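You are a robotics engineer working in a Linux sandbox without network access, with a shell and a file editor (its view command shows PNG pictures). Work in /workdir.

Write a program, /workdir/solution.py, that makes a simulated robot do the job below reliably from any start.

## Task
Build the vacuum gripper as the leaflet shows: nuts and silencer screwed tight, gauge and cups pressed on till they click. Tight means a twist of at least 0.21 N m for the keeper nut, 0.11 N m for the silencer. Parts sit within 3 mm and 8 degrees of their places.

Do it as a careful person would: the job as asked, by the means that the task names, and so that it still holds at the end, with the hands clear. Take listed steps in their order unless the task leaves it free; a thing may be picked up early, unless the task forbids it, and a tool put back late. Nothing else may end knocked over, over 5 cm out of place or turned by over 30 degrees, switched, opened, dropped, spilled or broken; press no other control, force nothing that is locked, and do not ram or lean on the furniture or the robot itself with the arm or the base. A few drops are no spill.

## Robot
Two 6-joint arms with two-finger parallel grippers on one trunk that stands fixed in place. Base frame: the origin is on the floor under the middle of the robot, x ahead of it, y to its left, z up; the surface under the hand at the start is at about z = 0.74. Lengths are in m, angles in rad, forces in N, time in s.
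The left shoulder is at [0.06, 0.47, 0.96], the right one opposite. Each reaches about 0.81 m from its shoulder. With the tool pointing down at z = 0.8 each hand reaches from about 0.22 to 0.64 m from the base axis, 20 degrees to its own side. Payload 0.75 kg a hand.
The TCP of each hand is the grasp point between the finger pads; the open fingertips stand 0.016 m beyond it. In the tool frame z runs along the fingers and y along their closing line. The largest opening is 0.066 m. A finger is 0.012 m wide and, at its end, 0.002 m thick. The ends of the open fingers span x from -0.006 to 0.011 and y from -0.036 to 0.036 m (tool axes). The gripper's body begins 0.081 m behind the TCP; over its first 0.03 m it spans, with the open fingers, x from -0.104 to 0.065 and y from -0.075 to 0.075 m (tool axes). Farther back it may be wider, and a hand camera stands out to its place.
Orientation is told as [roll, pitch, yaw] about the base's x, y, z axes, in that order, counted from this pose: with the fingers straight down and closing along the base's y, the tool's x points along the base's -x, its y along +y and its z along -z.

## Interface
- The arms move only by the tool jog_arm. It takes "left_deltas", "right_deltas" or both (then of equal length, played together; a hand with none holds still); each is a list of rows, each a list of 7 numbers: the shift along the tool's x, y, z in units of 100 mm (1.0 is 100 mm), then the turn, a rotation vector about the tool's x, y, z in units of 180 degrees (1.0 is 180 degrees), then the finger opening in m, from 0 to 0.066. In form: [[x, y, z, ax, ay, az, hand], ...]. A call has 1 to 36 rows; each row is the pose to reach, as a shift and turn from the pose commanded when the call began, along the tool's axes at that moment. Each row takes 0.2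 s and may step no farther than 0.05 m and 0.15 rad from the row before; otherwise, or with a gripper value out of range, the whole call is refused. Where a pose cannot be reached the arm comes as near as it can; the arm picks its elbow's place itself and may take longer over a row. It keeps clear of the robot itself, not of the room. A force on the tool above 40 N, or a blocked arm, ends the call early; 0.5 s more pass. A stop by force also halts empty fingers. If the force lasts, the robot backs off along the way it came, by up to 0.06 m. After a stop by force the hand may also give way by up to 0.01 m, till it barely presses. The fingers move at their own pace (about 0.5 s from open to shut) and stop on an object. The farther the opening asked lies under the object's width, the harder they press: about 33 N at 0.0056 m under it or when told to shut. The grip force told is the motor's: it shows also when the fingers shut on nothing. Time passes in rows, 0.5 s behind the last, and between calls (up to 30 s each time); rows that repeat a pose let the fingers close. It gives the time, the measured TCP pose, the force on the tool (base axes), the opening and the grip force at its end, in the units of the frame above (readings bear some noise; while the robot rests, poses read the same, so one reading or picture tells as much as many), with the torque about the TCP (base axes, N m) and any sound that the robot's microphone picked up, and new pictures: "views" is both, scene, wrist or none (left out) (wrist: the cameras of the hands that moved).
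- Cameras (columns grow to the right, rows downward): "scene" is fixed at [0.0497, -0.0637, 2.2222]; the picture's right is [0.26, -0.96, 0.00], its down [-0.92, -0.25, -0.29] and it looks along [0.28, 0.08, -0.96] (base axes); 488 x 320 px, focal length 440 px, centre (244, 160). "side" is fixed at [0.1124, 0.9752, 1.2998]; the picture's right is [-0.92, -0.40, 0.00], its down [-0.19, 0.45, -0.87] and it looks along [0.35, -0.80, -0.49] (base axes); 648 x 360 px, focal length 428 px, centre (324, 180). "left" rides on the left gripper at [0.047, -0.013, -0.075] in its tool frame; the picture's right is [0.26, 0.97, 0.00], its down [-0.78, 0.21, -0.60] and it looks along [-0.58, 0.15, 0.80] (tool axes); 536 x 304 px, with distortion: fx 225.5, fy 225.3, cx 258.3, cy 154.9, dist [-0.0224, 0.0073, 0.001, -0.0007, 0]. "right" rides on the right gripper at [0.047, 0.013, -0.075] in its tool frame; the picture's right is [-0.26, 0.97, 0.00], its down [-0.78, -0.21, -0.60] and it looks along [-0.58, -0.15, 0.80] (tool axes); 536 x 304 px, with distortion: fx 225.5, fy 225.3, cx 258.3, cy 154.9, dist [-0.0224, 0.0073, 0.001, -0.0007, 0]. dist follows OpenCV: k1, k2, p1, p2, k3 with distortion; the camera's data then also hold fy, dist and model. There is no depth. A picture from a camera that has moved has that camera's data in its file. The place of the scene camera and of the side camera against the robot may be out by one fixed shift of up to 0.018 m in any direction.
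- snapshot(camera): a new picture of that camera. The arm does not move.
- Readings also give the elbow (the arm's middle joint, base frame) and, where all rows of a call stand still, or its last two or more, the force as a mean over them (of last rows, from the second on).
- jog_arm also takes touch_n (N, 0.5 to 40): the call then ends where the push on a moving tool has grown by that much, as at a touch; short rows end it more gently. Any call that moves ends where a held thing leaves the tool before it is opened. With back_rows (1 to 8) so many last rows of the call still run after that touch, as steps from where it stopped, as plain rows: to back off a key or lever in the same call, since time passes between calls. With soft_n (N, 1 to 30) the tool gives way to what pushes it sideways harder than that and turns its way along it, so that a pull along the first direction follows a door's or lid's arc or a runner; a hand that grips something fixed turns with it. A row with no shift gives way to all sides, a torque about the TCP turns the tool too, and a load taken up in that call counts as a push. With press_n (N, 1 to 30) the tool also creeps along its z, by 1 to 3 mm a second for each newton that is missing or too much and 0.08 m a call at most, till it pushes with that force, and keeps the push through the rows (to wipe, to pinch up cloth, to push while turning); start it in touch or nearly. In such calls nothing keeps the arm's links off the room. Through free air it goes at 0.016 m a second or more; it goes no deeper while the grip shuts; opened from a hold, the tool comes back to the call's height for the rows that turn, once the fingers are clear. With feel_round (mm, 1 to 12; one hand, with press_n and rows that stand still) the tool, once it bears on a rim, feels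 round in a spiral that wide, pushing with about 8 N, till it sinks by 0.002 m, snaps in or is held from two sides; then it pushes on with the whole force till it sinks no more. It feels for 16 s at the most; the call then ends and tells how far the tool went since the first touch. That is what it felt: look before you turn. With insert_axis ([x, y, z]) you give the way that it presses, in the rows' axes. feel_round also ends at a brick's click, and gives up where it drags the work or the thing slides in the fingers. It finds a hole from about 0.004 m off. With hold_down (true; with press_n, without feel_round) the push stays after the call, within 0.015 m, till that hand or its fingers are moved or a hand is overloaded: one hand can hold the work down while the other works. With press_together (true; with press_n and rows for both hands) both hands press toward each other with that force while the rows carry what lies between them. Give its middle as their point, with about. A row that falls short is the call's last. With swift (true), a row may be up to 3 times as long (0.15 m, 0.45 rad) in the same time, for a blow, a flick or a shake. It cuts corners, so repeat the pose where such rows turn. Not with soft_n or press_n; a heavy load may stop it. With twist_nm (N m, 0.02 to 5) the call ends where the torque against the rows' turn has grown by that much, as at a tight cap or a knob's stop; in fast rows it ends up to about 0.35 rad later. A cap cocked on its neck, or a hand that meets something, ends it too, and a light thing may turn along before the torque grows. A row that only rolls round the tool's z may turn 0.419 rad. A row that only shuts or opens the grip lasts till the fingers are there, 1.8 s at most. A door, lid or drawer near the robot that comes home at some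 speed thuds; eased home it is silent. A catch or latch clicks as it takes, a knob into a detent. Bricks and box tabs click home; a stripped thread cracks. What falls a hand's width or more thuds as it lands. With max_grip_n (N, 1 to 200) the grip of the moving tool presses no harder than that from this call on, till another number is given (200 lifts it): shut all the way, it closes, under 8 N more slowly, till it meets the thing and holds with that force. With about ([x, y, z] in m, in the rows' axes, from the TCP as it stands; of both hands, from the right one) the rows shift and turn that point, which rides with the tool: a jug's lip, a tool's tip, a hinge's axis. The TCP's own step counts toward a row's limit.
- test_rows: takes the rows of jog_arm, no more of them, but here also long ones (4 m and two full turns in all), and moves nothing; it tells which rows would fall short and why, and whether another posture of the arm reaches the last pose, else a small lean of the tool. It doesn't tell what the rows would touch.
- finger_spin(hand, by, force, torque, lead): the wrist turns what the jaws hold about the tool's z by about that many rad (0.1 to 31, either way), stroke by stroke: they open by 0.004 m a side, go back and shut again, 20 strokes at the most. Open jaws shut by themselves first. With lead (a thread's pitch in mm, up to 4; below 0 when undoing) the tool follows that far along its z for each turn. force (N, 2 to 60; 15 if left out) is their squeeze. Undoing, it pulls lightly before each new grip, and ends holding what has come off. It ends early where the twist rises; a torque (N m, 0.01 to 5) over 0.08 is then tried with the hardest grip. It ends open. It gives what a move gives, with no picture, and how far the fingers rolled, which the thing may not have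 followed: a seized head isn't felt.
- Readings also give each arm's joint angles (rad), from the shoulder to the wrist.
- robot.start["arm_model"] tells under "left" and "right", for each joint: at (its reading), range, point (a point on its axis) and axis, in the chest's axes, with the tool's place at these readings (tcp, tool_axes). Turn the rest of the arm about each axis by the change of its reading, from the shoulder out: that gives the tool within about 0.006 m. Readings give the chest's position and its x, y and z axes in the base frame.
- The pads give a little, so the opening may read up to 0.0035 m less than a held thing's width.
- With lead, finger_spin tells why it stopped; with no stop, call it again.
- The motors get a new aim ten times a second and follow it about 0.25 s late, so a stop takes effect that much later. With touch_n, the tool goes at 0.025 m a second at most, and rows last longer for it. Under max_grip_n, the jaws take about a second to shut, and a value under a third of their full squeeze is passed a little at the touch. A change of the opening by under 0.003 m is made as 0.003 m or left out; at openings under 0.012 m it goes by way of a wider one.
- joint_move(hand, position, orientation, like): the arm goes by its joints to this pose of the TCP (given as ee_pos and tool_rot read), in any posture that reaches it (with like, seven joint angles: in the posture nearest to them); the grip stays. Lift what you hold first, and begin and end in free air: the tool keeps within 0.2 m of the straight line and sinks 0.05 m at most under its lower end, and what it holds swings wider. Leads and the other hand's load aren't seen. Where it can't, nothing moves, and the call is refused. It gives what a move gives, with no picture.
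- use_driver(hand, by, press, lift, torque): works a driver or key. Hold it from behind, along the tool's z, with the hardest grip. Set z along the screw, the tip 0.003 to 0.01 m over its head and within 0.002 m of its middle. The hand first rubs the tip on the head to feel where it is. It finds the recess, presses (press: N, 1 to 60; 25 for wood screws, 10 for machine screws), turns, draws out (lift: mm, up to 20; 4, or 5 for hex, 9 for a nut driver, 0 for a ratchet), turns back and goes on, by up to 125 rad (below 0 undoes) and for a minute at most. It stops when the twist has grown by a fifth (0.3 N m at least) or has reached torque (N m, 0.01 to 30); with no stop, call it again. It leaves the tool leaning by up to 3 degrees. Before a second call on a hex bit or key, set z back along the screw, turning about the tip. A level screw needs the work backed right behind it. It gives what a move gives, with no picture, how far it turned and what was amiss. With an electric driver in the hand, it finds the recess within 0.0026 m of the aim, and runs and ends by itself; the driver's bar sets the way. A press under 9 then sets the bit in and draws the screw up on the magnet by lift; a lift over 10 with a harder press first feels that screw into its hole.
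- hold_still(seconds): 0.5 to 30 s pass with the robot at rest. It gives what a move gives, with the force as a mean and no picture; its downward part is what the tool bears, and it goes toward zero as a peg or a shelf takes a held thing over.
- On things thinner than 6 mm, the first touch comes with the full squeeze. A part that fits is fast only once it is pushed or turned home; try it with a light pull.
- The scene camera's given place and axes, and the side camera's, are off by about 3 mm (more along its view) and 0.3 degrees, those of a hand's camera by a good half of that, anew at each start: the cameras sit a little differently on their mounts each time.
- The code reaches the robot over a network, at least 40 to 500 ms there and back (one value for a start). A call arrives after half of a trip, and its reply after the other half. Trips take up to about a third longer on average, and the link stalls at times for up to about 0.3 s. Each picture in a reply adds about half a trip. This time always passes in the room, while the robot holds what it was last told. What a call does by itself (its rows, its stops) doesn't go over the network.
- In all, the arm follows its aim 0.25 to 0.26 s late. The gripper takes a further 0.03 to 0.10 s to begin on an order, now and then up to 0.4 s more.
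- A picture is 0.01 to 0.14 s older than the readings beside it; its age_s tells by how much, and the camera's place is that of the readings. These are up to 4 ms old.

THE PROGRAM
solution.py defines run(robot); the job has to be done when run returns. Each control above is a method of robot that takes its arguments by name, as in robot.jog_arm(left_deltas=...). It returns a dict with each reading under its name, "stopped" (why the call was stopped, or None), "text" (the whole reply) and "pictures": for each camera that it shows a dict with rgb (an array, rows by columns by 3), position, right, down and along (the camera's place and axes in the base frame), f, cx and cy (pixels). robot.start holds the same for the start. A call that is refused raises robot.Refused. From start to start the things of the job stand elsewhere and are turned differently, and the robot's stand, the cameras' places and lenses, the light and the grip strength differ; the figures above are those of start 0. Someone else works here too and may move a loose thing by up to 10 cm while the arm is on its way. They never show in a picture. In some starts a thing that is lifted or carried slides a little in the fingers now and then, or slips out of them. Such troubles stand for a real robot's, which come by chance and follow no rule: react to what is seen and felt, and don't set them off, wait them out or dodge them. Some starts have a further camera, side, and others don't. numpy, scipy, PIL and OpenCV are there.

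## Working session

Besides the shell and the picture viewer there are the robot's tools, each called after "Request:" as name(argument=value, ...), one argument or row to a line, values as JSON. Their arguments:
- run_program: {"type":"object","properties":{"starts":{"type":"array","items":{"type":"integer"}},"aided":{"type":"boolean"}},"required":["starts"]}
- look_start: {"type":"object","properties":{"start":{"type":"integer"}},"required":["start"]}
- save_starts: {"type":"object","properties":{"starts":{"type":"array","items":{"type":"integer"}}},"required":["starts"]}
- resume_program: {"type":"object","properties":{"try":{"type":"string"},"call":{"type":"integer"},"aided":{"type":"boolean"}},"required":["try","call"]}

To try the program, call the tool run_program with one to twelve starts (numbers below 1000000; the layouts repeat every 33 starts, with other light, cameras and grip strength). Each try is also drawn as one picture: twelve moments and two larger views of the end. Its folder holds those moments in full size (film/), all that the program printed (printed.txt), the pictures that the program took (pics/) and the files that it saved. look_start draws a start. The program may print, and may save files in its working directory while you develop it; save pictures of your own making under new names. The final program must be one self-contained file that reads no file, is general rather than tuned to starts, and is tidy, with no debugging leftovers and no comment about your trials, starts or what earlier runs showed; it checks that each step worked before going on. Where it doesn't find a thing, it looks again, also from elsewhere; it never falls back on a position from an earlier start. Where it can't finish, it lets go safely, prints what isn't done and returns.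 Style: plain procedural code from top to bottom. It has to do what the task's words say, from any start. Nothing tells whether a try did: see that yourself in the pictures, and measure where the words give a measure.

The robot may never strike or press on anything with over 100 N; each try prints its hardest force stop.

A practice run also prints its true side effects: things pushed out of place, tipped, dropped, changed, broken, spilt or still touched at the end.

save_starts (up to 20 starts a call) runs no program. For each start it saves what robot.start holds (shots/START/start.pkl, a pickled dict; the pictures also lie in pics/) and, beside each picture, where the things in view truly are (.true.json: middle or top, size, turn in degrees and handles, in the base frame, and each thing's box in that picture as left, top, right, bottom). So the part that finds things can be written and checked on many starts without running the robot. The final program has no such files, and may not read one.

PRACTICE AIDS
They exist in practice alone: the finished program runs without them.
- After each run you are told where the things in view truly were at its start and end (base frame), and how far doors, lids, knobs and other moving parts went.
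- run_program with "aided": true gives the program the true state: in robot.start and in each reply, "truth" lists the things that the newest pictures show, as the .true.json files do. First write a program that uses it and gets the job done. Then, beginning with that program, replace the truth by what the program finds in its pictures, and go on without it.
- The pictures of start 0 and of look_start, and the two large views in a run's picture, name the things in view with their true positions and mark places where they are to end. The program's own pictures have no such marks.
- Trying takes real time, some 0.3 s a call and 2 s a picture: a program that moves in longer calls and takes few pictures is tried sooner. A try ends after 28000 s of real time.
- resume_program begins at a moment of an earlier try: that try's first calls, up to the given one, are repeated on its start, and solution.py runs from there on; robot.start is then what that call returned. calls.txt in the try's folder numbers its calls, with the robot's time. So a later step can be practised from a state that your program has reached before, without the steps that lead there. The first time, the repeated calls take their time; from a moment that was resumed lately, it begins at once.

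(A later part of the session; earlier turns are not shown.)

Request:
run_program(
  starts=[142,143,144,149,150,151,152,156,158,164,132,160],
  aided=true,
)

```text
start 142: the program ran to its end; ended at 1843 s after 1003 calls; force stops 0; side effects: none; picture: runs/025_start142/film.png
truly, at the start (base frame, m): bronze filter middle [0.412, 0.467, 0.755], turned 168.0 degrees; cup stem middle [0.349, 0.563, 0.765], turned 28.0 degrees; bronze filter middle [0.685, 0.471, 0.755], turned -80.0 degrees; cup stem middle [0.443, 0.532, 0.765], turned -137.0 degrees; bronze filter middle [0.627, 0.32, 0.755], turned -21.0 degrees; cup stem middle [0.349, 0.273, 0.765], turned -155.0 degrees; bronze filter middle [0.721, 0.443, 0.755], turned -91.0 degrees; cup stem middle [0.405, 0.629, 0.765], turned -173.0 degrees; keeper bar middle [0.682, -0.25, 0.745], turned 87.0 degrees; keeper bar middle [0.468, -0.36, 0.745], turned -147.0 degrees; ejector cartridge middle [0.749, 0.56, 0.756], turned -75.0 degrees; bellows cup middle [0.615, 0.058, 0.758], turned 16.0 degrees; bellows cup middle [0.341, -0.139, 0.758], turned -177.0 degrees; bellows cup middle [0.375, 0.116, 0.758], turned -58.0 degrees; bellows cup middle [0.309, 0.037, 0.758], turned -80.0 degrees; keeper nut middle [0.391, -0.065, 0.75], turned -148.0 degrees
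truly, at the end (base frame, m): bronze filter middle [0.525, 0.22, 0.787], turned 140.0 degrees; cup stem middle [0.445, 0.08, 0.811], turned -35.0 degrees; bronze filter middle [0.445, 0.22, 0.787], turned -133.0 degrees; cup stem middle [0.525, 0.079, 0.811], turned -125.0 degrees; bronze filter middle [0.525, 0.08, 0.787], turned -50.0 degrees; cup stem middle [0.445, 0.219, 0.811], turned -164.0 degrees; bronze filter middle [0.445, 0.08, 0.787], turned -163.0 degrees; cup stem middle [0.525, 0.219, 0.811], turned 145.0 degrees; keeper bar middle [0.445, 0.149, 0.795], turned 90.0 degrees; keeper bar middle [0.526, 0.149, 0.795], turned -90.0 degrees; ejector cartridge middle [0.485, 0.032, 0.788], turned -157.0 degrees; bellows cup middle [0.525, 0.219, 0.844], turned -117.0 degrees; bellows cup middle [0.445, 0.08, 0.844], turned -127.0 degrees; bellows cup middle [0.445, 0.219, 0.844], turned -93.0 degrees; bellows cup middle [0.525, 0.079, 0.844], turned -91.0 degrees; keeper nut middle [0.525, 0.15, 0.81], turned -84.0 degrees
The vacuum gripper is built.
built 19 sim 1842 real 4614 calls 1004

start 143: the program ran to its end; ended at 1761 s after 957 calls; force stops 0; side effects: none; picture: runs/025_start143/film.png
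truly, at the start (base frame, m): bronze filter middle [0.271, 0.259, 0.755], turned -40.0 degrees; cup stem middle [0.41, 0.47, 0.765], turned 105.0 degrees; bronze filter middle [0.352, 0.378, 0.755], turned -33.0 degrees; cup stem middle [0.368, 0.266, 0.765], turned -174.0 degrees; bronze filter middle [0.402, 0.314, 0.755], turned 15.0 degrees; cup stem middle [0.294, 0.193, 0.765], turned -80.0 degrees; bronze filter middle [0.567, 0.25, 0.755], turned 77.0 degrees; cup stem middle [0.671, 0.385, 0.765], turned -80.0 degrees; keeper bar middle [0.269, -0.03, 0.745], turned 117.0 degrees; keeper bar middle [0.26, -0.246, 0.745], turned 72.0 degrees; ejector cartridge middle [0.573, -0.036, 0.756], turned -82.0 degrees; bellows cup middle [0.448, -0.408, 0.758], turned -16.0 degrees; bellows cup middle [0.587, -0.263, 0.758], turned -59.0 degrees; bellows cup middle [0.656, -0.376, 0.758], turned -118.0 degrees; bellows cup middle [0.546, -0.181, 0.758], turned -40.0 degrees; keeper nut middle [0.51, -0.281, 0.75], turned -57.0 degrees
truly, at the end (base frame, m): bronze filter middle [0.395, -0.02, 0.787], turned 78.0 degrees; cup stem middle [0.475, 0.119, 0.811], turned 54.0 degrees; bronze filter middle [0.475, 0.12, 0.787], turned -55.0 degrees; cup stem middle [0.395, -0.02, 0.811], turned -91.0 degrees; bronze filter middle [0.395, 0.12, 0.787], turned -57.0 degrees; cup stem middle [0.396, 0.12, 0.811], turned -52.0 degrees; bronze filter middle [0.475, -0.02, 0.787], turned 21.0 degrees; cup stem middle [0.475, -0.021, 0.811], turned -133.0 degrees; keeper bar middle [0.475, 0.049, 0.795], turned 90.0 degrees; keeper bar middle [0.396, 0.05, 0.795], turned 90.0 degrees; ejector cartridge middle [0.435, -0.068, 0.788], turned -42.0 degrees; bellows cup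 middle [0.475, 0.119, 0.844], turned 159.0 degrees; bellows cup middle [0.396, 0.12, 0.844], turned -89.0 degrees; bellows cup middle [0.475, -0.021, 0.844], turned -79.0 degrees; bellows cup middle [0.395, -0.02, 0.844], turned -28.0 degrees; keeper nut middle [0.475, 0.05, 0.81], turned -134.0 degrees
Trying again: the cartridge is not as it was seen.
The vacuum gripper is built.
built 19 sim 1761 real 4535 calls 958

start 144: the program ran to its end; ended at 776 s after 439 calls; force stops 0; side effects: none; picture: runs/025_start144/film.png
truly, at the start (base frame, m): bronze filter middle [0.506, 0.286, 0.755], turned -66.0 degrees; cup stem middle [0.285, 0.245, 0.765], turned -120.0 degrees; bronze filter middle [0.461, 0.39, 0.759], turned 18.0 degrees; cup stem middle [0.495, 0.019, 0.765], turned -77.0 degrees; bronze filter middle [0.524, 0.106, 0.755], turned -83.0 degrees; cup stem middle [0.197, 0.121, 0.765], turned 62.0 degrees; bronze filter middle [0.546, 0.498, 0.755], turned -67.0 degrees; cup stem middle [0.599, 0.266, 0.765], turned 73.0 degrees; keeper bar middle [0.367, -0.308, 0.745], turned 75.0 degrees; keeper bar middle [0.218, -0.239, 0.745], turned -99.0 degrees; ejector cartridge middle [0.194, 0.184, 0.756], turned -25.0 degrees; bellows cup middle [0.534, -0.395, 0.758], turned 112.0 degrees; bellows cup middle [0.451, -0.275, 0.758], turned -175.0 degrees; bellows cup middle [0.22, -0.032, 0.758], turned 87.0 degrees; bellows cup middle [0.446, -0.524, 0.758], turned -9.0 degrees; keeper nut middle [0.512, -0.098, 0.75], turned 174.0 degrees
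truly, at the end (base frame, m): bronze filter middle [0.345, 0.07, 0.787], turned -99.0 degrees; cup stem middle [0.425, -0.07, 0.811], turned 0.0 degrees; bronze filter middle [0.345, -0.07, 0.787], turned -47.0 degrees; cup stem middle [0.345, 0.07, 0.811], turned -66.0 degrees; bronze filter middle [0.425, -0.07, 0.787], turned -71.0 degrees; cup stem middle [0.197, 0.121, 0.765], turned 62.0 degrees; bronze filter middle [0.425, 0.07, 0.787], turned -122.0 degrees; cup stem middle [0.425, 0.07, 0.811], turned 118.0 degrees; keeper bar middle [0.367, -0.308, 0.745], turned 75.0 degrees; keeper bar middle [0.218, -0.239, 0.745], turned -99.0 degrees; ejector cartridge middle [0.385, -0.118, 0.788], turned 119.0 degrees; bellows cup middle [0.534, -0.395, 0.758], turned 112.0 degrees; bellows cup middle [0.451, -0.275, 0.758], turned -175.0 degrees; bellows cup middle [0.22, -0.032, 0.758], turned 87.0 degrees; bellows cup middle [0.446, -0.524, 0.758], turned -9.0 degrees; keeper nut middle [0.512, -0.098, 0.75], turned 174.0 degrees
Trying again: the stem is not as it was seen.
Trying again: no stem is found that can be taken.
Trying again: no stem is found that can be taken.
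Trying again: the stem is not as it was seen.
Trying again: no stem is found that can be taken.
Trying again: no stem is found that can be taken.
Trying again: no stem is found that can be taken.
Not fitted: stem, bar, bar, nut, nut, gauge, silencer, cup, cup, cup, cup.
built 8 sim 771 real 1097 calls 440

start 149: the program ran to its end; ended at 417 s after 256 calls; force stops 0; side effects: none; picture: runs/025_start149/film.png
truly, at the start (base frame, m): bronze filter middle [0.464, 0.409, 0.755], turned -61.0 degrees; cup stem middle [0.308, 0.231, 0.765], turned 118.0 degrees; bronze filter middle [0.554, 0.285, 0.747], turned 180.0 degrees; cup stem middle [0.293, 0.379, 0.765], turned -8.0 degrees; bronze filter middle [0.433, 0.587, 0.755], turned -113.0 degrees; cup stem middle [0.589, 0.149, 0.765], turned -58.0 degrees; bronze filter middle [0.655, 0.376, 0.755], turned -82.0 degrees; cup stem middle [0.319, 0.069, 0.765], turned -59.0 degrees; keeper bar middle [0.365, -0.177, 0.745], turned -84.0 degrees; keeper bar middle [0.286, -0.121, 0.745], turned 95.0 degrees; ejector cartridge middle [0.378, 0.202, 0.756], turned 10.0 degrees; bellows cup middle [0.554, -0.232, 0.758], turned 145.0 degrees; bellows cup middle [0.487, -0.102, 0.758], turned 136.0 degrees; bellows cup middle [0.676, -0.169, 0.758], turned 31.0 degrees; bellows cup middle [0.467, -0.207, 0.758], turned -94.0 degrees; keeper nut middle [0.586, -0.301, 0.75], turned 70.0 degrees
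truly, at the end (base frame, m): bronze filter middle [0.525, 0.03, 0.787], turned 144.0 degrees; cup stem middle [0.308, 0.231, 0.765], turned 118.0 degrees; bronze filter middle [0.554, 0.285, 0.747], turned 180.0 degrees; cup stem middle [0.293, 0.379, 0.765], turned -8.0 degrees; bronze filter middle [0.525, 0.17, 0.787], turned -158.0 degrees; cup stem middle [0.589, 0.149, 0.765], turned -58.0 degrees; bronze filter middle [0.445, 0.17, 0.787], turned -68.0 degrees; cup stem middle [0.319, 0.069, 0.765], turned -59.0 degrees; keeper bar middle [0.365, -0.177, 0.745], turned -84.0 degrees; keeper bar middle [0.286, -0.121, 0.745], turned 95.0 degrees; ejector cartridge middle [0.485, -0.018, 0.788], turned 141.0 degrees; bellows cup middle [0.554, -0.232, 0.758], turned 145.0 degrees; bellows cup middle [0.487, -0.102, 0.758], turned 136.0 degrees; bellows cup middle [0.676, -0.169, 0.758], turned 31.0 degrees; bellows cup middle [0.467, -0.207, 0.758], turned -94.0 degrees; keeper nut middle [0.586, -0.301, 0.75], turned 70.0 degrees
Trying again: the filter is not as it was seen.
Trying again: no filter is found that can be taken.
Trying again: no filter is found that can be taken.
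Trying again: no filter is found that can be taken.
Trying again: no filter is found that can be taken.
Trying again: no filter is found that can be taken.
Not fitted: filter, stem, stem, stem, stem, bar, bar, nut, nut, gauge, silencer, cup, cup, cup, cup.
built 4 sim 406 real 589 calls 257

start 150: the program ran to its end; ended at 2098 s after 1244 calls; force stops 0; side effects: none; picture: runs/025_start150/film.png
truly, at the start (base frame, m): bronze filter middle [0.503, 0.181, 0.747], turned 180.0 degrees; cup stem middle [0.477, 0.275, 0.765], turned -9.0 degrees; bronze filter middle [0.382, 0.238, 0.755], turned -82.0 degrees; cup stem middle [0.597, 0.489, 0.765], turned 97.0 degrees; bronze filter middle [0.314, 0.031, 0.755], turned 169.0 degrees; cup stem middle [0.739, 0.375, 0.765], turned 135.0 degrees; bronze filter middle [0.694, 0.386, 0.755], turned -168.0 degrees; cup stem middle [0.422, 0.13, 0.765], turned 0.0 degrees; keeper bar middle [0.444, -0.276, 0.745], turned -93.0 degrees; keeper bar middle [0.365, -0.342, 0.745], turned -77.0 degrees; ejector cartridge middle [0.361, -0.019, 0.756], turned 3.0 degrees; bellows cup middle [0.636, -0.49, 0.758], turned 73.0 degrees; bellows cup middle [0.741, -0.312, 0.758], turned -29.0 degrees; bellows cup middle [0.65, -0.208, 0.758], turned -54.0 degrees; bellows cup middle [0.575, -0.366, 0.758], turned 30.0 degrees; keeper nut middle [0.361, -0.195, 0.75], turned -179.0 degrees
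truly, at the end (base frame, m): bronze filter middle [0.494, -0.07, 0.789], turned 67.0 degrees; cup stem middle [0.575, -0.07, 0.811], turned -67.0 degrees; bronze filter middle [0.495, 0.07, 0.787], turned -143.0 degrees; cup stem middle [0.574, 0.07, 0.811], turned 87.0 degrees; bronze filter middle [0.575, -0.07, 0.787], turned 96.0 degrees; cup stem middle [0.494, -0.07, 0.811], turned 96.0 degrees; bronze filter middle [0.574, 0.07, 0.787], turned 172.0 degrees; cup stem middle [0.495, 0.07, 0.811], turned -39.0 degrees; keeper bar middle [0.574, 0.0, 0.795], turned -89.0 degrees; keeper bar middle [0.495, 0.0, 0.795], turned 90.0 degrees; ejector cartridge middle [0.535, -0.118, 0.788], turned -17.0 degrees; bellows cup middle [0.494, -0.07, 0.844], turned 118.0 degrees; bellows cup middle [0.495, 0.07, 0.844], turned -1.0 degrees; bellows cup middle [0.575, -0.07, 0.844], turned -70.0 degrees; bellows cup middle [0.574, 0.07, 0.844], turned 89.0 degrees; keeper nut middle [0.495, 0.0, 0.81], turned -88.0 degrees
Trying again: the filter is not as it was seen.
The vacuum gripper is built.
built 19 sim 2098 real 5684 calls 1245

start 151: the program ran to its end; ended at 1576 s after 880 calls; force stops 0; side effects: none; picture: runs/025_start151/film.png
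truly, at the start (base frame, m): bronze filter middle [0.562, 0.229, 0.755], turned -131.0 degrees; cup stem middle [0.444, 0.42, 0.765], turned 0.0 degrees; bronze filter middle [0.635, 0.352, 0.755], turned -132.0 degrees; cup stem middle [0.551, 0.18, 0.765], turned -85.0 degrees; bronze filter middle [0.234, 0.315, 0.755], turned -161.0 degrees; cup stem middle [0.243, 0.101, 0.765], turned -21.0 degrees; bronze filter middle [0.384, 0.39, 0.755], turned 121.0 degrees; cup stem middle [0.312, 0.117, 0.765], turned 3.0 degrees; keeper bar middle [0.346, -0.304, 0.745], turned 93.0 degrees; keeper bar middle [0.259, -0.209, 0.745], turned -101.0 degrees; ejector cartridge middle [0.584, 0.306, 0.756], turned 153.0 degrees; bellows cup middle [0.408, -0.453, 0.758], turned -169.0 degrees; bellows cup middle [0.448, -0.244, 0.758], turned 58.0 degrees; bellows cup middle [0.433, -0.142, 0.758], turned 107.0 degrees; bellows cup middle [0.504, -0.336, 0.758], turned -143.0 degrees; keeper nut middle [0.529, -0.139, 0.75], turned 115.0 degrees
truly, at the end (base frame, m): bronze filter middle [0.395, 0.119, 0.787], turned -102.0 degrees; cup stem middle [0.475, 0.119, 0.811], turned -31.0 degrees; bronze filter middle [0.475, -0.021, 0.787], turned -141.0 degrees; cup stem middle [0.396, 0.119, 0.811], turned -129.0 degrees; bronze filter middle [0.395, -0.021, 0.787], turned -54.0 degrees; cup stem middle [0.395, -0.02, 0.811], turned -110.0 degrees; bronze filter middle [0.475, 0.12, 0.787], turned 95.0 degrees; cup stem middle [0.475, -0.021, 0.811], turned -26.0 degrees; keeper bar middle [0.475, 0.05, 0.795], turned -90.0 degrees; keeper bar middle [0.395, 0.049, 0.795], turned -91.0 degrees; ejector cartridge middle [0.435, -0.069, 0.788], turned 110.0 degrees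; bellows cup middle [0.396, 0.119, 0.844], turned -1.0 degrees; bellows cup middle [0.475, -0.021, 0.844], turned 126.0 degrees; bellows cup middle [0.395, -0.02, 0.844], turned 57.0 degrees; bellows cup middle [0.475, 0.119, 0.844], turned 134.0 degrees; keeper nut middle [0.395, 0.05, 0.81], turned 57.0 degrees
The vacuum gripper is built.
built 19 sim 1576 real 3986 calls 881

start 152: the program ran to its end; ended at 433 s after 291 calls; force stops 0; side effects: none; picture: runs/025_start152/film.png
truly, at the start (base frame, m): bronze filter middle [0.497, 0.358, 0.755], turned 172.0 degrees; cup stem middle [0.334, 0.325, 0.765], turned 116.0 degrees; bronze filter middle [0.323, 0.413, 0.755], turned 87.0 degrees; cup stem middle [0.627, 0.151, 0.765], turned 167.0 degrees; bronze filter middle [0.45, 0.488, 0.755], turned -135.0 degrees; cup stem middle [0.407, 0.244, 0.765], turned 145.0 degrees; bronze filter middle [0.608, -0.006, 0.755], turned -129.0 degrees; cup stem middle [0.376, 0.391, 0.765], turned 66.0 degrees; keeper bar middle [0.586, -0.351, 0.745], turned 100.0 degrees; keeper bar middle [0.339, -0.294, 0.745], turned -120.0 degrees; ejector cartridge middle [0.668, 0.346, 0.756], turned -27.0 degrees; bellows cup middle [0.47, -0.312, 0.758], turned -87.0 degrees; bellows cup middle [0.393, -0.458, 0.758], turned 31.0 degrees; bellows cup middle [0.471, -0.224, 0.758], turned -52.0 degrees; bellows cup middle [0.594, -0.124, 0.758], turned 54.0 degrees; keeper nut middle [0.578, -0.512, 0.75], turned -100.0 degrees
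truly, at the end (base frame, m): bronze filter middle [0.525, 0.069, 0.787], turned -175.0 degrees; cup stem middle [0.334, 0.325, 0.765], turned 116.0 degrees; bronze filter middle [0.445, 0.069, 0.787], turned 53.0 degrees; cup stem middle [0.627, 0.151, 0.765], turned 167.0 degrees; bronze filter middle [0.526, -0.071, 0.788], turned -58.0 degrees; cup stem middle [0.407, 0.244, 0.765], turned 145.0 degrees; bronze filter middle [0.608, -0.006, 0.755], turned -129.0 degrees; cup stem middle [0.376, 0.391, 0.765], turned 66.0 degrees; keeper bar middle [0.586, -0.351, 0.745], turned 100.0 degrees; keeper bar middle [0.339, -0.294, 0.745], turned -120.0 degrees; ejector cartridge middle [0.486, -0.119, 0.788], turned -21.0 degrees; bellows cup middle [0.47, -0.312, 0.758], turned -87.0 degrees; bellows cup middle [0.393, -0.458, 0.758], turned 31.0 degrees; bellows cup middle [0.471, -0.224, 0.758], turned -52.0 degrees; bellows cup middle [0.317, 0.015, 0.758], turned 123.0 degrees; keeper nut middle [0.578, -0.512, 0.75], turned -100.0 degrees
Trying again: no filter is found that can be taken.
Trying again: no filter is found that can be taken.
Trying again: no filter is found that can be taken.
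Trying again: no filter is found that can be taken.
Trying again: no filter is found that can be taken.
Not fitted: filter, stem, stem, stem, stem, bar, bar, nut, nut, gauge, silencer, cup, cup, cup, cup.
built 4 sim 422 real 614 calls 292

start 156: the program ran to its end; ended at 1761 s after 1058 calls; force stops 1, the hardest at 44 N; side effects: none; picture: runs/025_start156/film.png
truly, at the start (base frame, m): bronze filter middle [0.431, 0.261, 0.755], turned 125.0 degrees; cup stem middle [0.334, 0.293, 0.765], turned 50.0 degrees; bronze filter middle [0.315, 0.03, 0.755], turned 138.0 degrees; cup stem middle [0.49, 0.436, 0.765], turned 68.0 degrees; bronze filter middle [0.297, 0.237, 0.755], turned -115.0 degrees; cup stem middle [0.666, 0.447, 0.765], turned 86.0 degrees; bronze filter middle [0.456, 0.295, 0.755], turned -6.0 degrees; cup stem middle [0.409, 0.419, 0.765], turned -16.0 degrees; keeper bar middle [0.402, -0.224, 0.745], turned -92.0 degrees; keeper bar middle [0.32, -0.182, 0.745], turned -73.0 degrees; ejector cartridge middle [0.395, 0.05, 0.756], turned -36.0 degrees; bellows cup middle [0.649, -0.309, 0.758], turned -70.0 degrees; bellows cup middle [0.518, -0.191, 0.758], turned 78.0 degrees; bellows cup middle [0.594, -0.17, 0.758], turned 30.0 degrees; bellows cup middle [0.6, -0.042, 0.758], turned -150.0 degrees; keeper nut middle [0.489, -0.258, 0.75], turned -13.0 degrees
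truly, at the end (base frame, m): bronze filter middle [0.445, -0.02, 0.787], turned 163.0 degrees; cup stem middle [0.525, -0.02, 0.811], turned 157.0 degrees; bronze filter middle [0.525, 0.12, 0.787], turned 156.0 degrees; cup stem middle [0.445, -0.02, 0.811], turned 112.0 degrees; bronze filter middle [0.445, 0.12, 0.787], turned -116.0 degrees; cup stem middle [0.525, 0.12, 0.811], turned 50.0 degrees; bronze filter middle [0.525, -0.02, 0.787], turned 75.0 degrees; cup stem middle [0.445, 0.12, 0.811], turned -62.0 degrees; keeper bar middle [0.445, 0.05, 0.795], turned 90.0 degrees; keeper bar middle [0.525, 0.05, 0.795], turned -90.0 degrees; ejector cartridge middle [0.484, -0.068, 0.788], turned -120.0 degrees; bellows cup middle [0.525, -0.02, 0.844], turned -41.0 degrees; bellows cup middle [0.525, 0.12, 0.844], turned 132.0 degrees; bellows cup middle [0.445, 0.12, 0.844], turned -1.0 degrees; bellows cup middle [0.445, -0.02, 0.844], turned -38.0 degrees; keeper nut middle [0.445, 0.05, 0.81], turned -100.0 degrees
Trying again: the fingers did not close on the gauge.
The vacuum gripper is built.
built 19 sim 1761 real 4349 calls 1059

start 158: the program ran to its end; ended at 1677 s after 981 calls; force stops 0; side effects: none; picture: runs/025_start158/film.png
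truly, at the start (base frame, m): bronze filter middle [0.695, 0.292, 0.755], turned -170.0 degrees; cup stem middle [0.414, 0.448, 0.765], turned -75.0 degrees; bronze filter middle [0.511, 0.282, 0.755], turned 46.0 degrees; cup stem middle [0.286, 0.128, 0.765], turned -59.0 degrees; bronze filter middle [0.513, 0.368, 0.755], turned -117.0 degrees; cup stem middle [0.428, 0.374, 0.765], turned 168.0 degrees; bronze filter middle [0.552, 0.552, 0.755], turned 100.0 degrees; cup stem middle [0.615, 0.129, 0.765], turned 121.0 degrees; keeper bar middle [0.413, -0.235, 0.745], turned -94.0 degrees; keeper bar middle [0.324, -0.261, 0.745], turned -85.0 degrees; ejector cartridge middle [0.359, 0.223, 0.756], turned 163.0 degrees; bellows cup middle [0.599, -0.243, 0.758], turned -63.0 degrees; bellows cup middle [0.723, -0.42, 0.758], turned -166.0 degrees; bellows cup middle [0.333, -0.008, 0.758], turned 2.0 degrees; bellows cup middle [0.602, -0.111, 0.758], turned 175.0 degrees; keeper nut middle [0.717, -0.245, 0.75], turned 155.0 degrees
truly, at the end (base frame, m): bronze filter middle [0.445, -0.02, 0.787], turned -146.0 degrees; cup stem middle [0.445, 0.12, 0.811], turned -125.0 degrees; bronze filter middle [0.525, -0.02, 0.787], turned 132.0 degrees; cup stem middle [0.525, 0.12, 0.811], turned -79.0 degrees; bronze filter middle [0.445, 0.12, 0.787], turned -148.0 degrees; cup stem middle [0.525, -0.02, 0.811], turned 4.0 degrees; bronze filter middle [0.525, 0.12, 0.787], turned 54.0 degrees; cup stem middle [0.445, -0.02, 0.811], turned 130.0 degrees; keeper bar middle [0.525, 0.05, 0.795], turned -90.0 degrees; keeper bar middle [0.445, 0.051, 0.795], turned 90.0 degrees; ejector cartridge middle [0.485, -0.068, 0.788], turned 39.0 degrees; bellows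 cup middle [0.445, 0.12, 0.844], turned -99.0 degrees; bellows cup middle [0.525, -0.02, 0.844], turned -117.0 degrees; bellows cup middle [0.525, 0.12, 0.844], turned 24.0 degrees; bellows cup middle [0.445, -0.02, 0.844], turned -158.0 degrees; keeper nut middle [0.445, 0.05, 0.81], turned 171.0 degrees
Trying again: the bar is not as it was seen.
The vacuum gripper is built.
built 19 sim 1677 real 4343 calls 982

start 164: the program ran to its end; ended at 1678 s after 1006 calls; force stops 0; side effects: none; picture: runs/025_start164/film.png
truly, at the start (base frame, m): bronze filter middle [0.373, 0.082, 0.755], turned 108.0 degrees; cup stem middle [0.355, 0.014, 0.765], turned 24.0 degrees; bronze filter middle [0.33, 0.259, 0.755], turned -116.0 degrees; cup stem middle [0.448, 0.241, 0.765], turned 31.0 degrees; bronze filter middle [0.506, 0.31, 0.755], turned 64.0 degrees; cup stem middle [0.636, 0.178, 0.765], turned -89.0 degrees; bronze filter middle [0.414, 0.177, 0.755], turned -116.0 degrees; cup stem middle [0.63, 0.093, 0.765], turned 84.0 degrees; keeper bar middle [0.447, -0.275, 0.745], turned -85.0 degrees; keeper bar middle [0.348, -0.295, 0.745], turned 86.0 degrees; ejector cartridge middle [0.291, 0.079, 0.756], turned 146.0 degrees; bellows cup middle [0.331, -0.127, 0.758], turned 25.0 degrees; bellows cup middle [0.547, -0.248, 0.758], turned -9.0 degrees; bellows cup middle [0.615, 0.023, 0.758], turned -63.0 degrees; bellows cup middle [0.686, -0.364, 0.758], turned 139.0 degrees; keeper nut middle [0.308, -0.457, 0.75], turned 102.0 degrees
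truly, at the end (base frame, m): cup stem middle [0.524, 0.07, 0.811], turned 21.0 degrees; bronze filter middle [0.445, 0.07, 0.787], turned -124.0 degrees; cup stem middle [0.525, -0.07, 0.811], turned 142.0 degrees; bronze filter middle [0.525, 0.07, 0.787], turned 78.0 degrees; cup stem middle [0.445, 0.07, 0.811], turned -131.0 degrees; bronze filter middle [0.445, -0.07, 0.787], turned -115.0 degrees; cup stem middle [0.445, -0.07, 0.811], turned 72.0 degrees; keeper bar middle [0.525, -0.001, 0.795], turned 90.0 degrees; keeper bar middle [0.445, 0.0, 0.795], turned -89.0 degrees; ejector cartridge middle [0.485, -0.118, 0.788], turned 108.0 degrees; bellows cup middle [0.445, 0.07, 0.844], turned 64.0 degrees; bellows cup middle [0.445, -0.07, 0.844], turned 14.0 degrees; bellows cup middle [0.524, 0.07, 0.844], turned 45.0 degrees; bellows cup middle [0.525, -0.07, 0.844], turned 171.0 degrees; keeper nut middle [0.444, 0.0, 0.81], turned -95.0 degrees; keeper nut middle [0.524, 0.0, 0.81], turned 18.0 degrees
Trying again: no nut is found that can be taken.
The vacuum gripper is built.
built 19 sim 1678 real 4411 calls 1007

start 132: the program ran to its end; ended at 1740 s after 996 calls; force stops 0; side effects: none; picture: runs/025_start132/film.png
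truly, at the start (base frame, m): bronze filter middle [0.628, 0.325, 0.755], turned 137.0 degrees; cup stem middle [0.276, 0.515, 0.765], turned -95.0 degrees; bronze filter middle [0.464, 0.302, 0.755], turned -126.0 degrees; cup stem middle [0.57, 0.592, 0.765], turned 141.0 degrees; bronze filter middle [0.332, 0.14, 0.755], turned -10.0 degrees; cup stem middle [0.392, 0.415, 0.765], turned -36.0 degrees; bronze filter middle [0.456, 0.509, 0.755], turned -3.0 degrees; cup stem middle [0.319, 0.08, 0.765], turned 104.0 degrees; keeper bar middle [0.418, -0.158, 0.745], turned 83.0 degrees; keeper bar middle [0.315, -0.249, 0.745], turned 85.0 degrees; ejector cartridge middle [0.498, 0.405, 0.756], turned 8.0 degrees; bellows cup middle [0.6, 0.092, 0.758], turned -62.0 degrees; bellows cup middle [0.667, -0.318, 0.758], turned 82.0 degrees; bellows cup middle [0.379, -0.397, 0.758], turned 1.0 degrees; bellows cup middle [0.527, -0.261, 0.758], turned -42.0 degrees; keeper nut middle [0.508, -0.102, 0.75], turned 4.0 degrees
truly, at the end (base frame, m): bronze filter middle [0.525, 0.03, 0.787], turned 98.0 degrees; cup stem middle [0.445, 0.03, 0.811], turned -44.0 degrees; cup stem middle [0.524, 0.17, 0.811], turned 94.0 degrees; bronze filter middle [0.445, 0.029, 0.787], turned 52.0 degrees; cup stem middle [0.445, 0.17, 0.811], turned -67.0 degrees; bronze filter middle [0.525, 0.17, 0.787], turned -41.0 degrees; cup stem middle [0.525, 0.03, 0.811], turned 6.0 degrees; keeper bar middle [0.445, 0.1, 0.795], turned 90.0 degrees; keeper bar middle [0.524, 0.1, 0.795], turned 90.0 degrees; ejector cartridge middle [0.485, -0.018, 0.788], turned -143.0 degrees; bellows cup middle [0.524, 0.17, 0.844], turned -30.0 degrees; bellows cup middle [0.525, 0.03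, 0.844], turned 145.0 degrees; bellows cup middle [0.445, 0.03, 0.844], turned 162.0 degrees; bellows cup middle [0.445, 0.17, 0.844], turned 18.0 degrees; keeper nut middle [0.445, 0.1, 0.81], turned -78.0 degrees; keeper nut middle [0.525, 0.1, 0.81], turned -79.0 degrees
The vacuum gripper is built.
built 19 sim 1740 real 4214 calls 997

start 160: the program ran to its end; ended at 1635 s after 954 calls; force stops 0; side effects: none; picture: runs/025_start160/film.png
truly, at the start (base frame, m): bronze filter middle [0.463, 0.495, 0.755], turned 80.0 degrees; cup stem middle [0.454, 0.356, 0.765], turned -49.0 degrees; bronze filter middle [0.648, 0.286, 0.755], turned -129.0 degrees; cup stem middle [0.313, 0.17, 0.765], turned 83.0 degrees; bronze filter middle [0.606, 0.161, 0.755], turned 28.0 degrees; cup stem middle [0.648, 0.371, 0.765], turned 63.0 degrees; bronze filter middle [0.329, 0.077, 0.755], turned -131.0 degrees; cup stem middle [0.499, 0.274, 0.765], turned -128.0 degrees; keeper bar middle [0.415, -0.302, 0.745], turned -77.0 degrees; keeper bar middle [0.303, -0.146, 0.745], turned -109.0 degrees; ejector cartridge middle [0.514, 0.348, 0.756], turned -49.0 degrees; bellows cup middle [0.642, -0.389, 0.758], turned -146.0 degrees; bellows cup middle [0.531, -0.275, 0.758], turned -156.0 degrees; bellows cup middle [0.537, -0.18, 0.758], turned -41.0 degrees; bellows cup middle [0.595, -0.077, 0.758], turned 126.0 degrees; keeper nut middle [0.495, -0.38, 0.75], turned -18.0 degrees
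truly, at the end (base frame, m): bronze filter middle [0.445, 0.121, 0.787], turned 35.0 degrees; cup stem middle [0.445, 0.12, 0.811], turned -86.0 degrees; bronze filter middle [0.525, -0.02, 0.787], turned 169.0 degrees; cup stem middle [0.524, -0.02, 0.811], turned 38.0 degrees; bronze filter middle [0.445, -0.019, 0.787], turned -16.0 degrees; cup stem middle [0.445, -0.019, 0.811], turned 21.0 degrees; bronze filter middle [0.525, 0.12, 0.787], turned -115.0 degrees; cup stem middle [0.525, 0.12, 0.811], turned -140.0 degrees; keeper bar middle [0.445, 0.051, 0.795], turned 90.0 degrees; keeper bar middle [0.525, 0.051, 0.795], turned -90.0 degrees; ejector cartridge middle [0.485, -0.068, 0.788], turned 46.0 degrees; bellows cup middle [0.524, -0.02, 0.844], turned -79.0 degrees; bellows cup middle [0.445, 0.12, 0.844], turned 139.0 degrees; bellows cup middle [0.445, -0.019, 0.844], turned -24.0 degrees; bellows cup middle [0.525, 0.12, 0.844], turned -124.0 degrees; keeper nut middle [0.525, 0.05, 0.81], turned -172.0 degrees
The vacuum gripper is built.
built 19 sim 1635 real 4074 calls 955
```

```bash
cd /workdir; for s in 144 149 152; do echo == $s; grep -nE "PLAN|TROUBLE|GONE|BUILT" runs/025_start$s/notes.txt | cut -c1-150 | tail -12; done; awk '/BUILT stem \[-40 70/,0' runs/025_start144/notes.txt | grep -v " scene [bcng]" | grep -v silencer| cut -c1-150 | head -30
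```

```text
== 144
421: 645/919 #386 PLAN stem [-40 70] left True 0.27 lean 5 from [625 458 743] to [345 71 787]
441: 678/974 #408 BUILT stem [-40 70]
445: 701/1001 #415 GONE stem [783 -644 756]
446: 701/1001 #415 TROUBLE no stem is found that can be taken
461: 730/1034 #424 GONE stem [796 -644 756]
462: 730/1034 #424 TROUBLE no stem is found that can be taken
475: 745/1053 #429 PLAN stem [-40 -70] right False 1.17 lean 55 from [222 -661 756] to [560 -500 740]
478: 751/1059 #431 GONE stem [246 -664 753]
479: 751/1059 #431 TROUBLE the stem is not as it was seen
492: 764/1079 #436 TROUBLE no stem is found that can be taken
503: 771/1090 #439 TROUBLE no stem is found that can be taken
514: 771/1097 #440 TROUBLE no stem is found that can be taken
== 149
164: 226/301 #133 BUILT filter [40 70]
165: 226/302 #133 PLAN filter [40 -70] left True 1.14 lean 30 from [466 407 740] to [529 25 773]
212: 299/410 #184 BUILT filter [40 -70]
213: 299/411 #184 PLAN filter [-40 70] left True 0.78 lean 0 from [561 286 740] to [451 166 773]
216: 305/418 #186 TROUBLE the filter is not as it was seen
232: 314/431 #189 PLAN filter [-40 70] left True 1.47 lean 20 from [659 373 740] to [451 166 773]
291: 398/557 #251 BUILT filter [-40 70]
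292: 398/558 #251 TROUBLE no filter is found that can be taken
307: 406/569 #254 TROUBLE no filter is found that can be taken
322: 406/576 #255 TROUBLE no filter is found that can be taken
337: 406/584 #256 TROUBLE no filter is found that can be taken
352: 406/589 #257 TROUBLE no filter is found that can be taken
== 152
144: 192/248 #113 PLAN filter [40 70] left True 0.76 lean 15 from [504 367 740] to [529 79 773]
187: 249/333 #160 BUILT filter [40 70]
188: 249/333 #160 PLAN filter [40 -70] left True 1.83 lean 40 from [457 497 740] to [531 -61 773]
240: 315/439 #216 BUILT filter [40 -70]
241: 315/439 #216 PLAN filter [-40 70] left True 0.55 lean 0 from [330 421 740] to [449 78 772]
286: 372/535 #265 BUILT filter [-40 70]
287: 372/536 #265 PLAN filter [-40 -70] left False 4.14 lean 40 from [662 75 740] to [600 500 740]
302: 413/582 #286 TROUBLE no filter is found that can be taken
315: 422/594 #289 TROUBLE no filter is found that can be taken
328: 422/601 #290 TROUBLE no filter is found that can be taken
341: 422/608 #291 TROUBLE no filter is found that can be taken
354: 422/614 #292 TROUBLE no filter is found that can be taken
 678/974 #408 BUILT stem [-40 70]
 692/989 #411   part stem m0.26 n35 s1 c0.41 up-0.50
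 697/995 #413   part stem m0.22 n27 s2 c0.16 up-0.50
 701/1001 #415   part stem m0.28 n33 s0 c0.47 up-0.50
 701/1001 #415 GONE stem [783 -644 756]
 701/1001 #415 TROUBLE no stem is found that can be taken
 710/1011 #418 scene stem 0.60 [812 -658 769] -0.5
 720/1023 #420   part stem m0.28 n42 s2 c0.38 up-0.50
 726/1028 #422   part stem m0.20 n24 s2 c0.08 up-0.50
 730/1034 #424   part stem m0.29 n40 s0 c0.40 up-0.50
 730/1034 #424 GONE stem [796 -644 756]
 730/1034 #424 TROUBLE no stem is found that can be taken
 738/1046 #427 scene stem 0.54 [232 -660 755] -0.1
 745/1053 #429   part stem m0.43 n54 s11 c0.66 up-0.11
 745/1053 #429 PLAN stem [-40 -70] right False 1.17 lean 55 from [222 -661 756] to [560 -500 740]
 751/1059 #431   part stem m0.36 n64 s2 c0.25 up-0.11
 751/1059 #431   part stem m0.36 n63 s7 c0.26 up-0.11
 751/1059 #431 GONE stem [246 -664 753]
 751/1059 #431 TROUBLE the stem is not as it was seen
 757/1068 #434 scene stem 0.49 [307 -660 755] -0.1
 764/1079 #436   part stem m0.47 n50 s10 c0.61 up-0.50
 764/1079 #436 TROUBLE no stem is found that can be taken
 771/1090 #439 TROUBLE no stem is found that can be taken
 771/1097 #440 TROUBLE no stem is found that can be taken
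```

```bash
cd /workdir; awk '/BUILT filter \[-40 70/,0' runs/025_start149/notes.txt | grep -vE " scene (bar|cup|nut|gauge|sil|stem)" | cut -c1-150 | head -12;  awk '/BUILT filter \[-40 70/,0' runs/025_start152/notes.txt | grep -vE " scene (bar|cup|nut|gauge|sil|stem)" | cut -c1-150 | head -12; grep -E "scene" runs/025_start152/notes.txt | head -19; awk '/BUILT filter \[-40 70/,/BUILT filter \[-40 -70/' runs/025_start150/notes.txt | grep -vE " scene (bar|cup|nut|gauge|sil|stem)| part | held " | cut -c1-170
```

```text
 398/557 #251 BUILT filter [-40 70]
 398/558 #251 TROUBLE no filter is found that can be taken
 406/569 #254 TROUBLE no filter is found that can be taken
 406/576 #255 TROUBLE no filter is found that can be taken
 406/584 #256 TROUBLE no filter is found that can be taken
 406/589 #257 TROUBLE no filter is found that can be taken
 372/535 #265 BUILT filter [-40 70]
 372/536 #265 PLAN filter [-40 -70] left False 4.14 lean 40 from [662 75 740] to [600 500 740]
 377/541 #267   part gauge m0.84 n86 s0 c0.60 up1.00
 377/541 #267 approach gauge miss [-1.1 2.7 -46.2] turn 6.0 off [-2.4 2.3 0.3]
 379/545 #269   part gauge m0.78 n147 s2 c0.88 up1.00
 379/545 #269 approach gauge miss [-0.8 -0.4 -20.3] turn 11.0 off [-2.5 1.7 -1.5]
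 382/548 #271   part gauge m0.72 n148 s1 c0.81 up1.00
 382/548 #271 approach gauge miss [-0.1 -0.4 -1.9] turn 15.0 off [-1.7 1.9 -1.4]
 384/550 #273   part gauge m0.70 n144 s1 c0.80 up1.00
 384/550 #273 approach gauge miss [0.3 0.1 0.9] turn 16.0 off [-1.9 1.2 -0.7]
 386/552 #274 closed 36.5
 387/555 #276   held m0.70 n109 s3 | m0.70 n109 s1 |  [-0.9 0.7 -0][-2 -2 2]
  10/9 #4 scene bar 0.97 [334 -298 740] 1.0
  10/10 #4 scene bar 0.95 [581 -356 740] 1.0
  10/10 #4 scene cup 0.97 [389 -464 740] 1.0
  10/10 #4 scene cup 0.97 [466 -317 740] 1.0
  10/10 #4 scene cup 0.97 [465 -229 740] 1.0
  10/10 #4 scene cup 0.96 [588 -128 740] 1.0
  10/10 #4 scene cartridge 0.96 [664 341 740] 1.0
  10/11 #4 scene nut 0.94 [364 -98 740] 1.0
  10/11 #4 scene nut 0.85 [574 -516 740] 1.0
  10/12 #4 scene gauge 0.94 [652 63 740] 1.0
  10/12 #4 scene silencer 1.00 [312 122 740] 1.0
  10/13 #4 scene filter 0.82 [493 353 740] 1.0
  10/13 #4 scene filter 0.78 [445 484 740] 1.0
  10/13 #4 scene filter 0.77 [319 409 740] 1.0
  10/13 #4 scene filter 0.75 [606 -11 740] 1.0
  10/13 #4 scene stem 0.99 [400 239 740] 1.0
  10/13 #4 scene stem 0.98 [620 146 740] 1.0
  10/13 #4 scene stem 0.98 [329 320 740] 1.0
  10/13 #4 scene stem 0.96 [370 385 740] 1.0
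 350/490 #262 BUILT filter [-40 70]
 350/490 #262 PLAN filter [-40 -70] left True 2.97 lean 35 from [505 193 740] to [497 -61 773]
 355/495 #264 approach filter miss [-5.4 2.3 -47.8] turn 12.0 off [-6.5 2.5 -0.6]
 357/500 #266 TROUBLE the filter is not as it was seen
 367/512 #269 PLAN filter [-40 -70] left False 0.43 lean 0 from [471 228 740] to [500 500 740]
 377/522 #271 approach gauge miss [-9 1.3 -50.4] turn 8.0 off [-8 -1.6 0.7]
 380/526 #273 approach gauge miss [-0.6 -0.6 -16.1] turn 11.0 off [-7.9 -2.4 0.3]
 382/529 #275 approach gauge miss [1 0.2 0] turn 11.0 off [-8.3 -2.5 -0.3]
 384/532 #276 closed 36.3
 394/547 #282 set down [499.1 499.4 739] [-1 1 1000] F [1.0, -1.0, 8.0] M [0.03, 0.31, 0.04] op 36.3 
 396/551 #285 PLAN filter [-40 -70] left False 3.14 lean 55 from [499 173 747] to [380 320 740]
 402/557 #287 approach filter miss [-1.5 -0.6 -48.7] turn 14.0 off [-1.7 0.4 -0.2]
 404/560 #289 approach filter miss [0.4 0.7 -17.1] turn 16.0 off [-1.5 -0.1 -0.5]
 406/563 #291 approach filter miss [0.1 -0.1 -0.8] turn 13.0 off [-2 0.3 -0.5]
 408/564 #292 closed 12.5
 418/577 #298 set down [384.4 319.2 740.2] [-4 7 1000] F [-8.0, 6.0, 12.0] M [0.0, 0.07, 0.0] op 12.5 
 420/582 #301 PLAN filter [-40 -70] left True 1.54 lean 40 from [384 319 741] to [497 -61 773]
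 423/586 #303 approach filter miss [-0.1 0.4 -47.2] turn 7.0 off [-0.2 0.6 -0.7]
 426/590 #305 approach filter miss [-0 0.8 -18.5] turn 9.0 off [-0.2 0.4 -0.9]
 428/592 #307 approach filter miss [0.2 0.6 0.2] turn 7.0 off [-0.2 0.2 -0.6]
 430/594 #308 closed 12.5
 438/607 #312 offer m0.73 n155 s3 miss [1.9 -1.1 -34.3] turn [1 -4 0] TRUE [493 -68] foot 806.0 tilt 4 yaw 64.0
 440/612 #314 offer m0.70 n136 s6 miss [-1 0.3 -20.6] turn [-4 -12 0] TRUE [496 -70] foot 793.0 tilt 4 yaw 64.0
 442/616 #316 offer m0.70 n137 s2 miss [2.2 -1.8 -15.1] turn [-40 -42 0] TRUE [494 -69] foot 786.0 tilt 4 yaw 64.0
 444/620 #318 offer m0.72 n138 s3 miss [0.2 1 -19.3] turn [-37 -40 0] TRUE [496 -72] foot 791.0 tilt 4 yaw 64.0
 446/624 #320 offer m0.70 n130 s2 miss [0.1 0.1 -15.9] turn [-34 -40 0] TRUE [496 -71] foot 787.0 tilt 4 yaw 64.0
 448/627 #321 entered 11.0 12.7 F [-5.0, 5.0, 4.0] M [0.26, 0.13, 0.0] op 12.5 
 449/629 #322 press 3.0 h 11.9 d [-0.1 0.3 0][2 -1 -1] F [-8.0, 10.0, 5.0] M [-0.21, -0.15, 0.0] op 12.5 
 450/631 #323 press 4.7 h 11.4 d [0.7 0.1 0][0 -0 1] F [-6.0, 7.0, 6.0] M [0.1, 0.0, 0.01] op 12.5 
 450/633 #324 press 6.8 h 7.4 d [-0.6 0.9 0][1 3 -1] F [8.0, -11.0, 9.0] M [0.05, 0.06, -0.02] op 12.5 
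 451/635 #325 press 5.8 h 6.8 d [-0.9 0.3 0][5 -2 -0] F [-9.0, 13.0, 8.0] M [-0.1, -0.02, -0.01] op 12.5 
 452/637 #326 press 7.7 h 6.2 d [-0.5 -0.1 0][5 3 -4] F [-8.0, 10.0, 10.0] M [-0.07, -0.1, 0.01] op 12.2 
 453/639 #327 press 9.5 h 4.5 d [0.1 -0.5 0][4 1 -3] F [1.0, -1.0, 11.0] M [0.27, 0.17, -0.04] op 12.2 
 454/641 #328 press 10.3 h 2.3 d [-0.4 -0.8 0][2 -1 1] F [2.0, -4.0, 12.0] M [-0.04, 0.05, 0.09] op 12.5 
 455/643 #329 press 10.7 h 0.8 d [-0.2 -0.1 0][3 2 -1] F [-5.0, 4.0, 13.0] M [0.15, 0.08, 0.02] op 12.5 
 458/650 #333 SEATED filter [0.3 -0.5 2.9] TRUE [495 -70] foot 774.0 tilt 4 yaw 67.0
 463/655 #336 press 6.0 h 2.8 d [-2.9 4.2 0][11 6 5] F [10.0, -12.0, 2.0] M [0.07, 0.12, -0.01] op 0.0 
 464/656 #337 press 5.0 h 2.8 d [-0.1 1.3 -0][0 -6 5] F [-7.0, 12.0, 10.0] M [0.15, 0.01, -0.01] op 0.0 
 465/658 #338 TOP 2.6 False
 467/663 #341 SEATED filter [0.1 -0.4 2] TRUE [495 -70] foot 774.0 tilt 2 yaw 67.0
 467/663 #341 BUILT filter [-40 -70]
```

```bash
cd /workdir; python sv.py 025; python - <<'E'
import cv2,numpy as np
ims=[cv2.imread('v/s%d.jpg'%s) for s in (144,152)]
cv2.imwrite('v/t.jpg',np.vstack(ims))
E
```

```text
132 3.9s [490 108] yaw -0.4 furn 16 err 4.4 low lying lost
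142 3.7s [496 151] yaw -0.2 furn 16 err 3.6 low lying lost miss:bar(hid)
143 3.1s [447 49] yaw 0.2 furn 16 err 4.1 low lying lost
144 2.8s [393 -2] yaw 0.2 furn 16 err 3.8 low lying lost miss:stem(hid)
149 2.8s [488 105] yaw -0.2 furn 16 err 5.6 low lying lost tilt:filter
150 2.9s [530 12] yaw 0.1 furn 16 err 10.0 low lying lost tilt:filter
151 2.8s [425 50] yaw 0.1 furn 16 err 2.8 low lying lost
152 2.6s [479 -4] yaw 0.2 furn 16 err 2.4 low lying lost
156 3.0s [476 49] yaw -0.2 furn 16 err 2.9 low lying lost
158 3.6s [475 57] yaw 0.1 furn 16 err 5.2 low lying lost
160 2.9s [485 44] yaw 0.3 furn 16 err 4.3 low lying lost
164 2.7s [493 -6] yaw 0.0 furn 16 err 30.5 low lying lost
```

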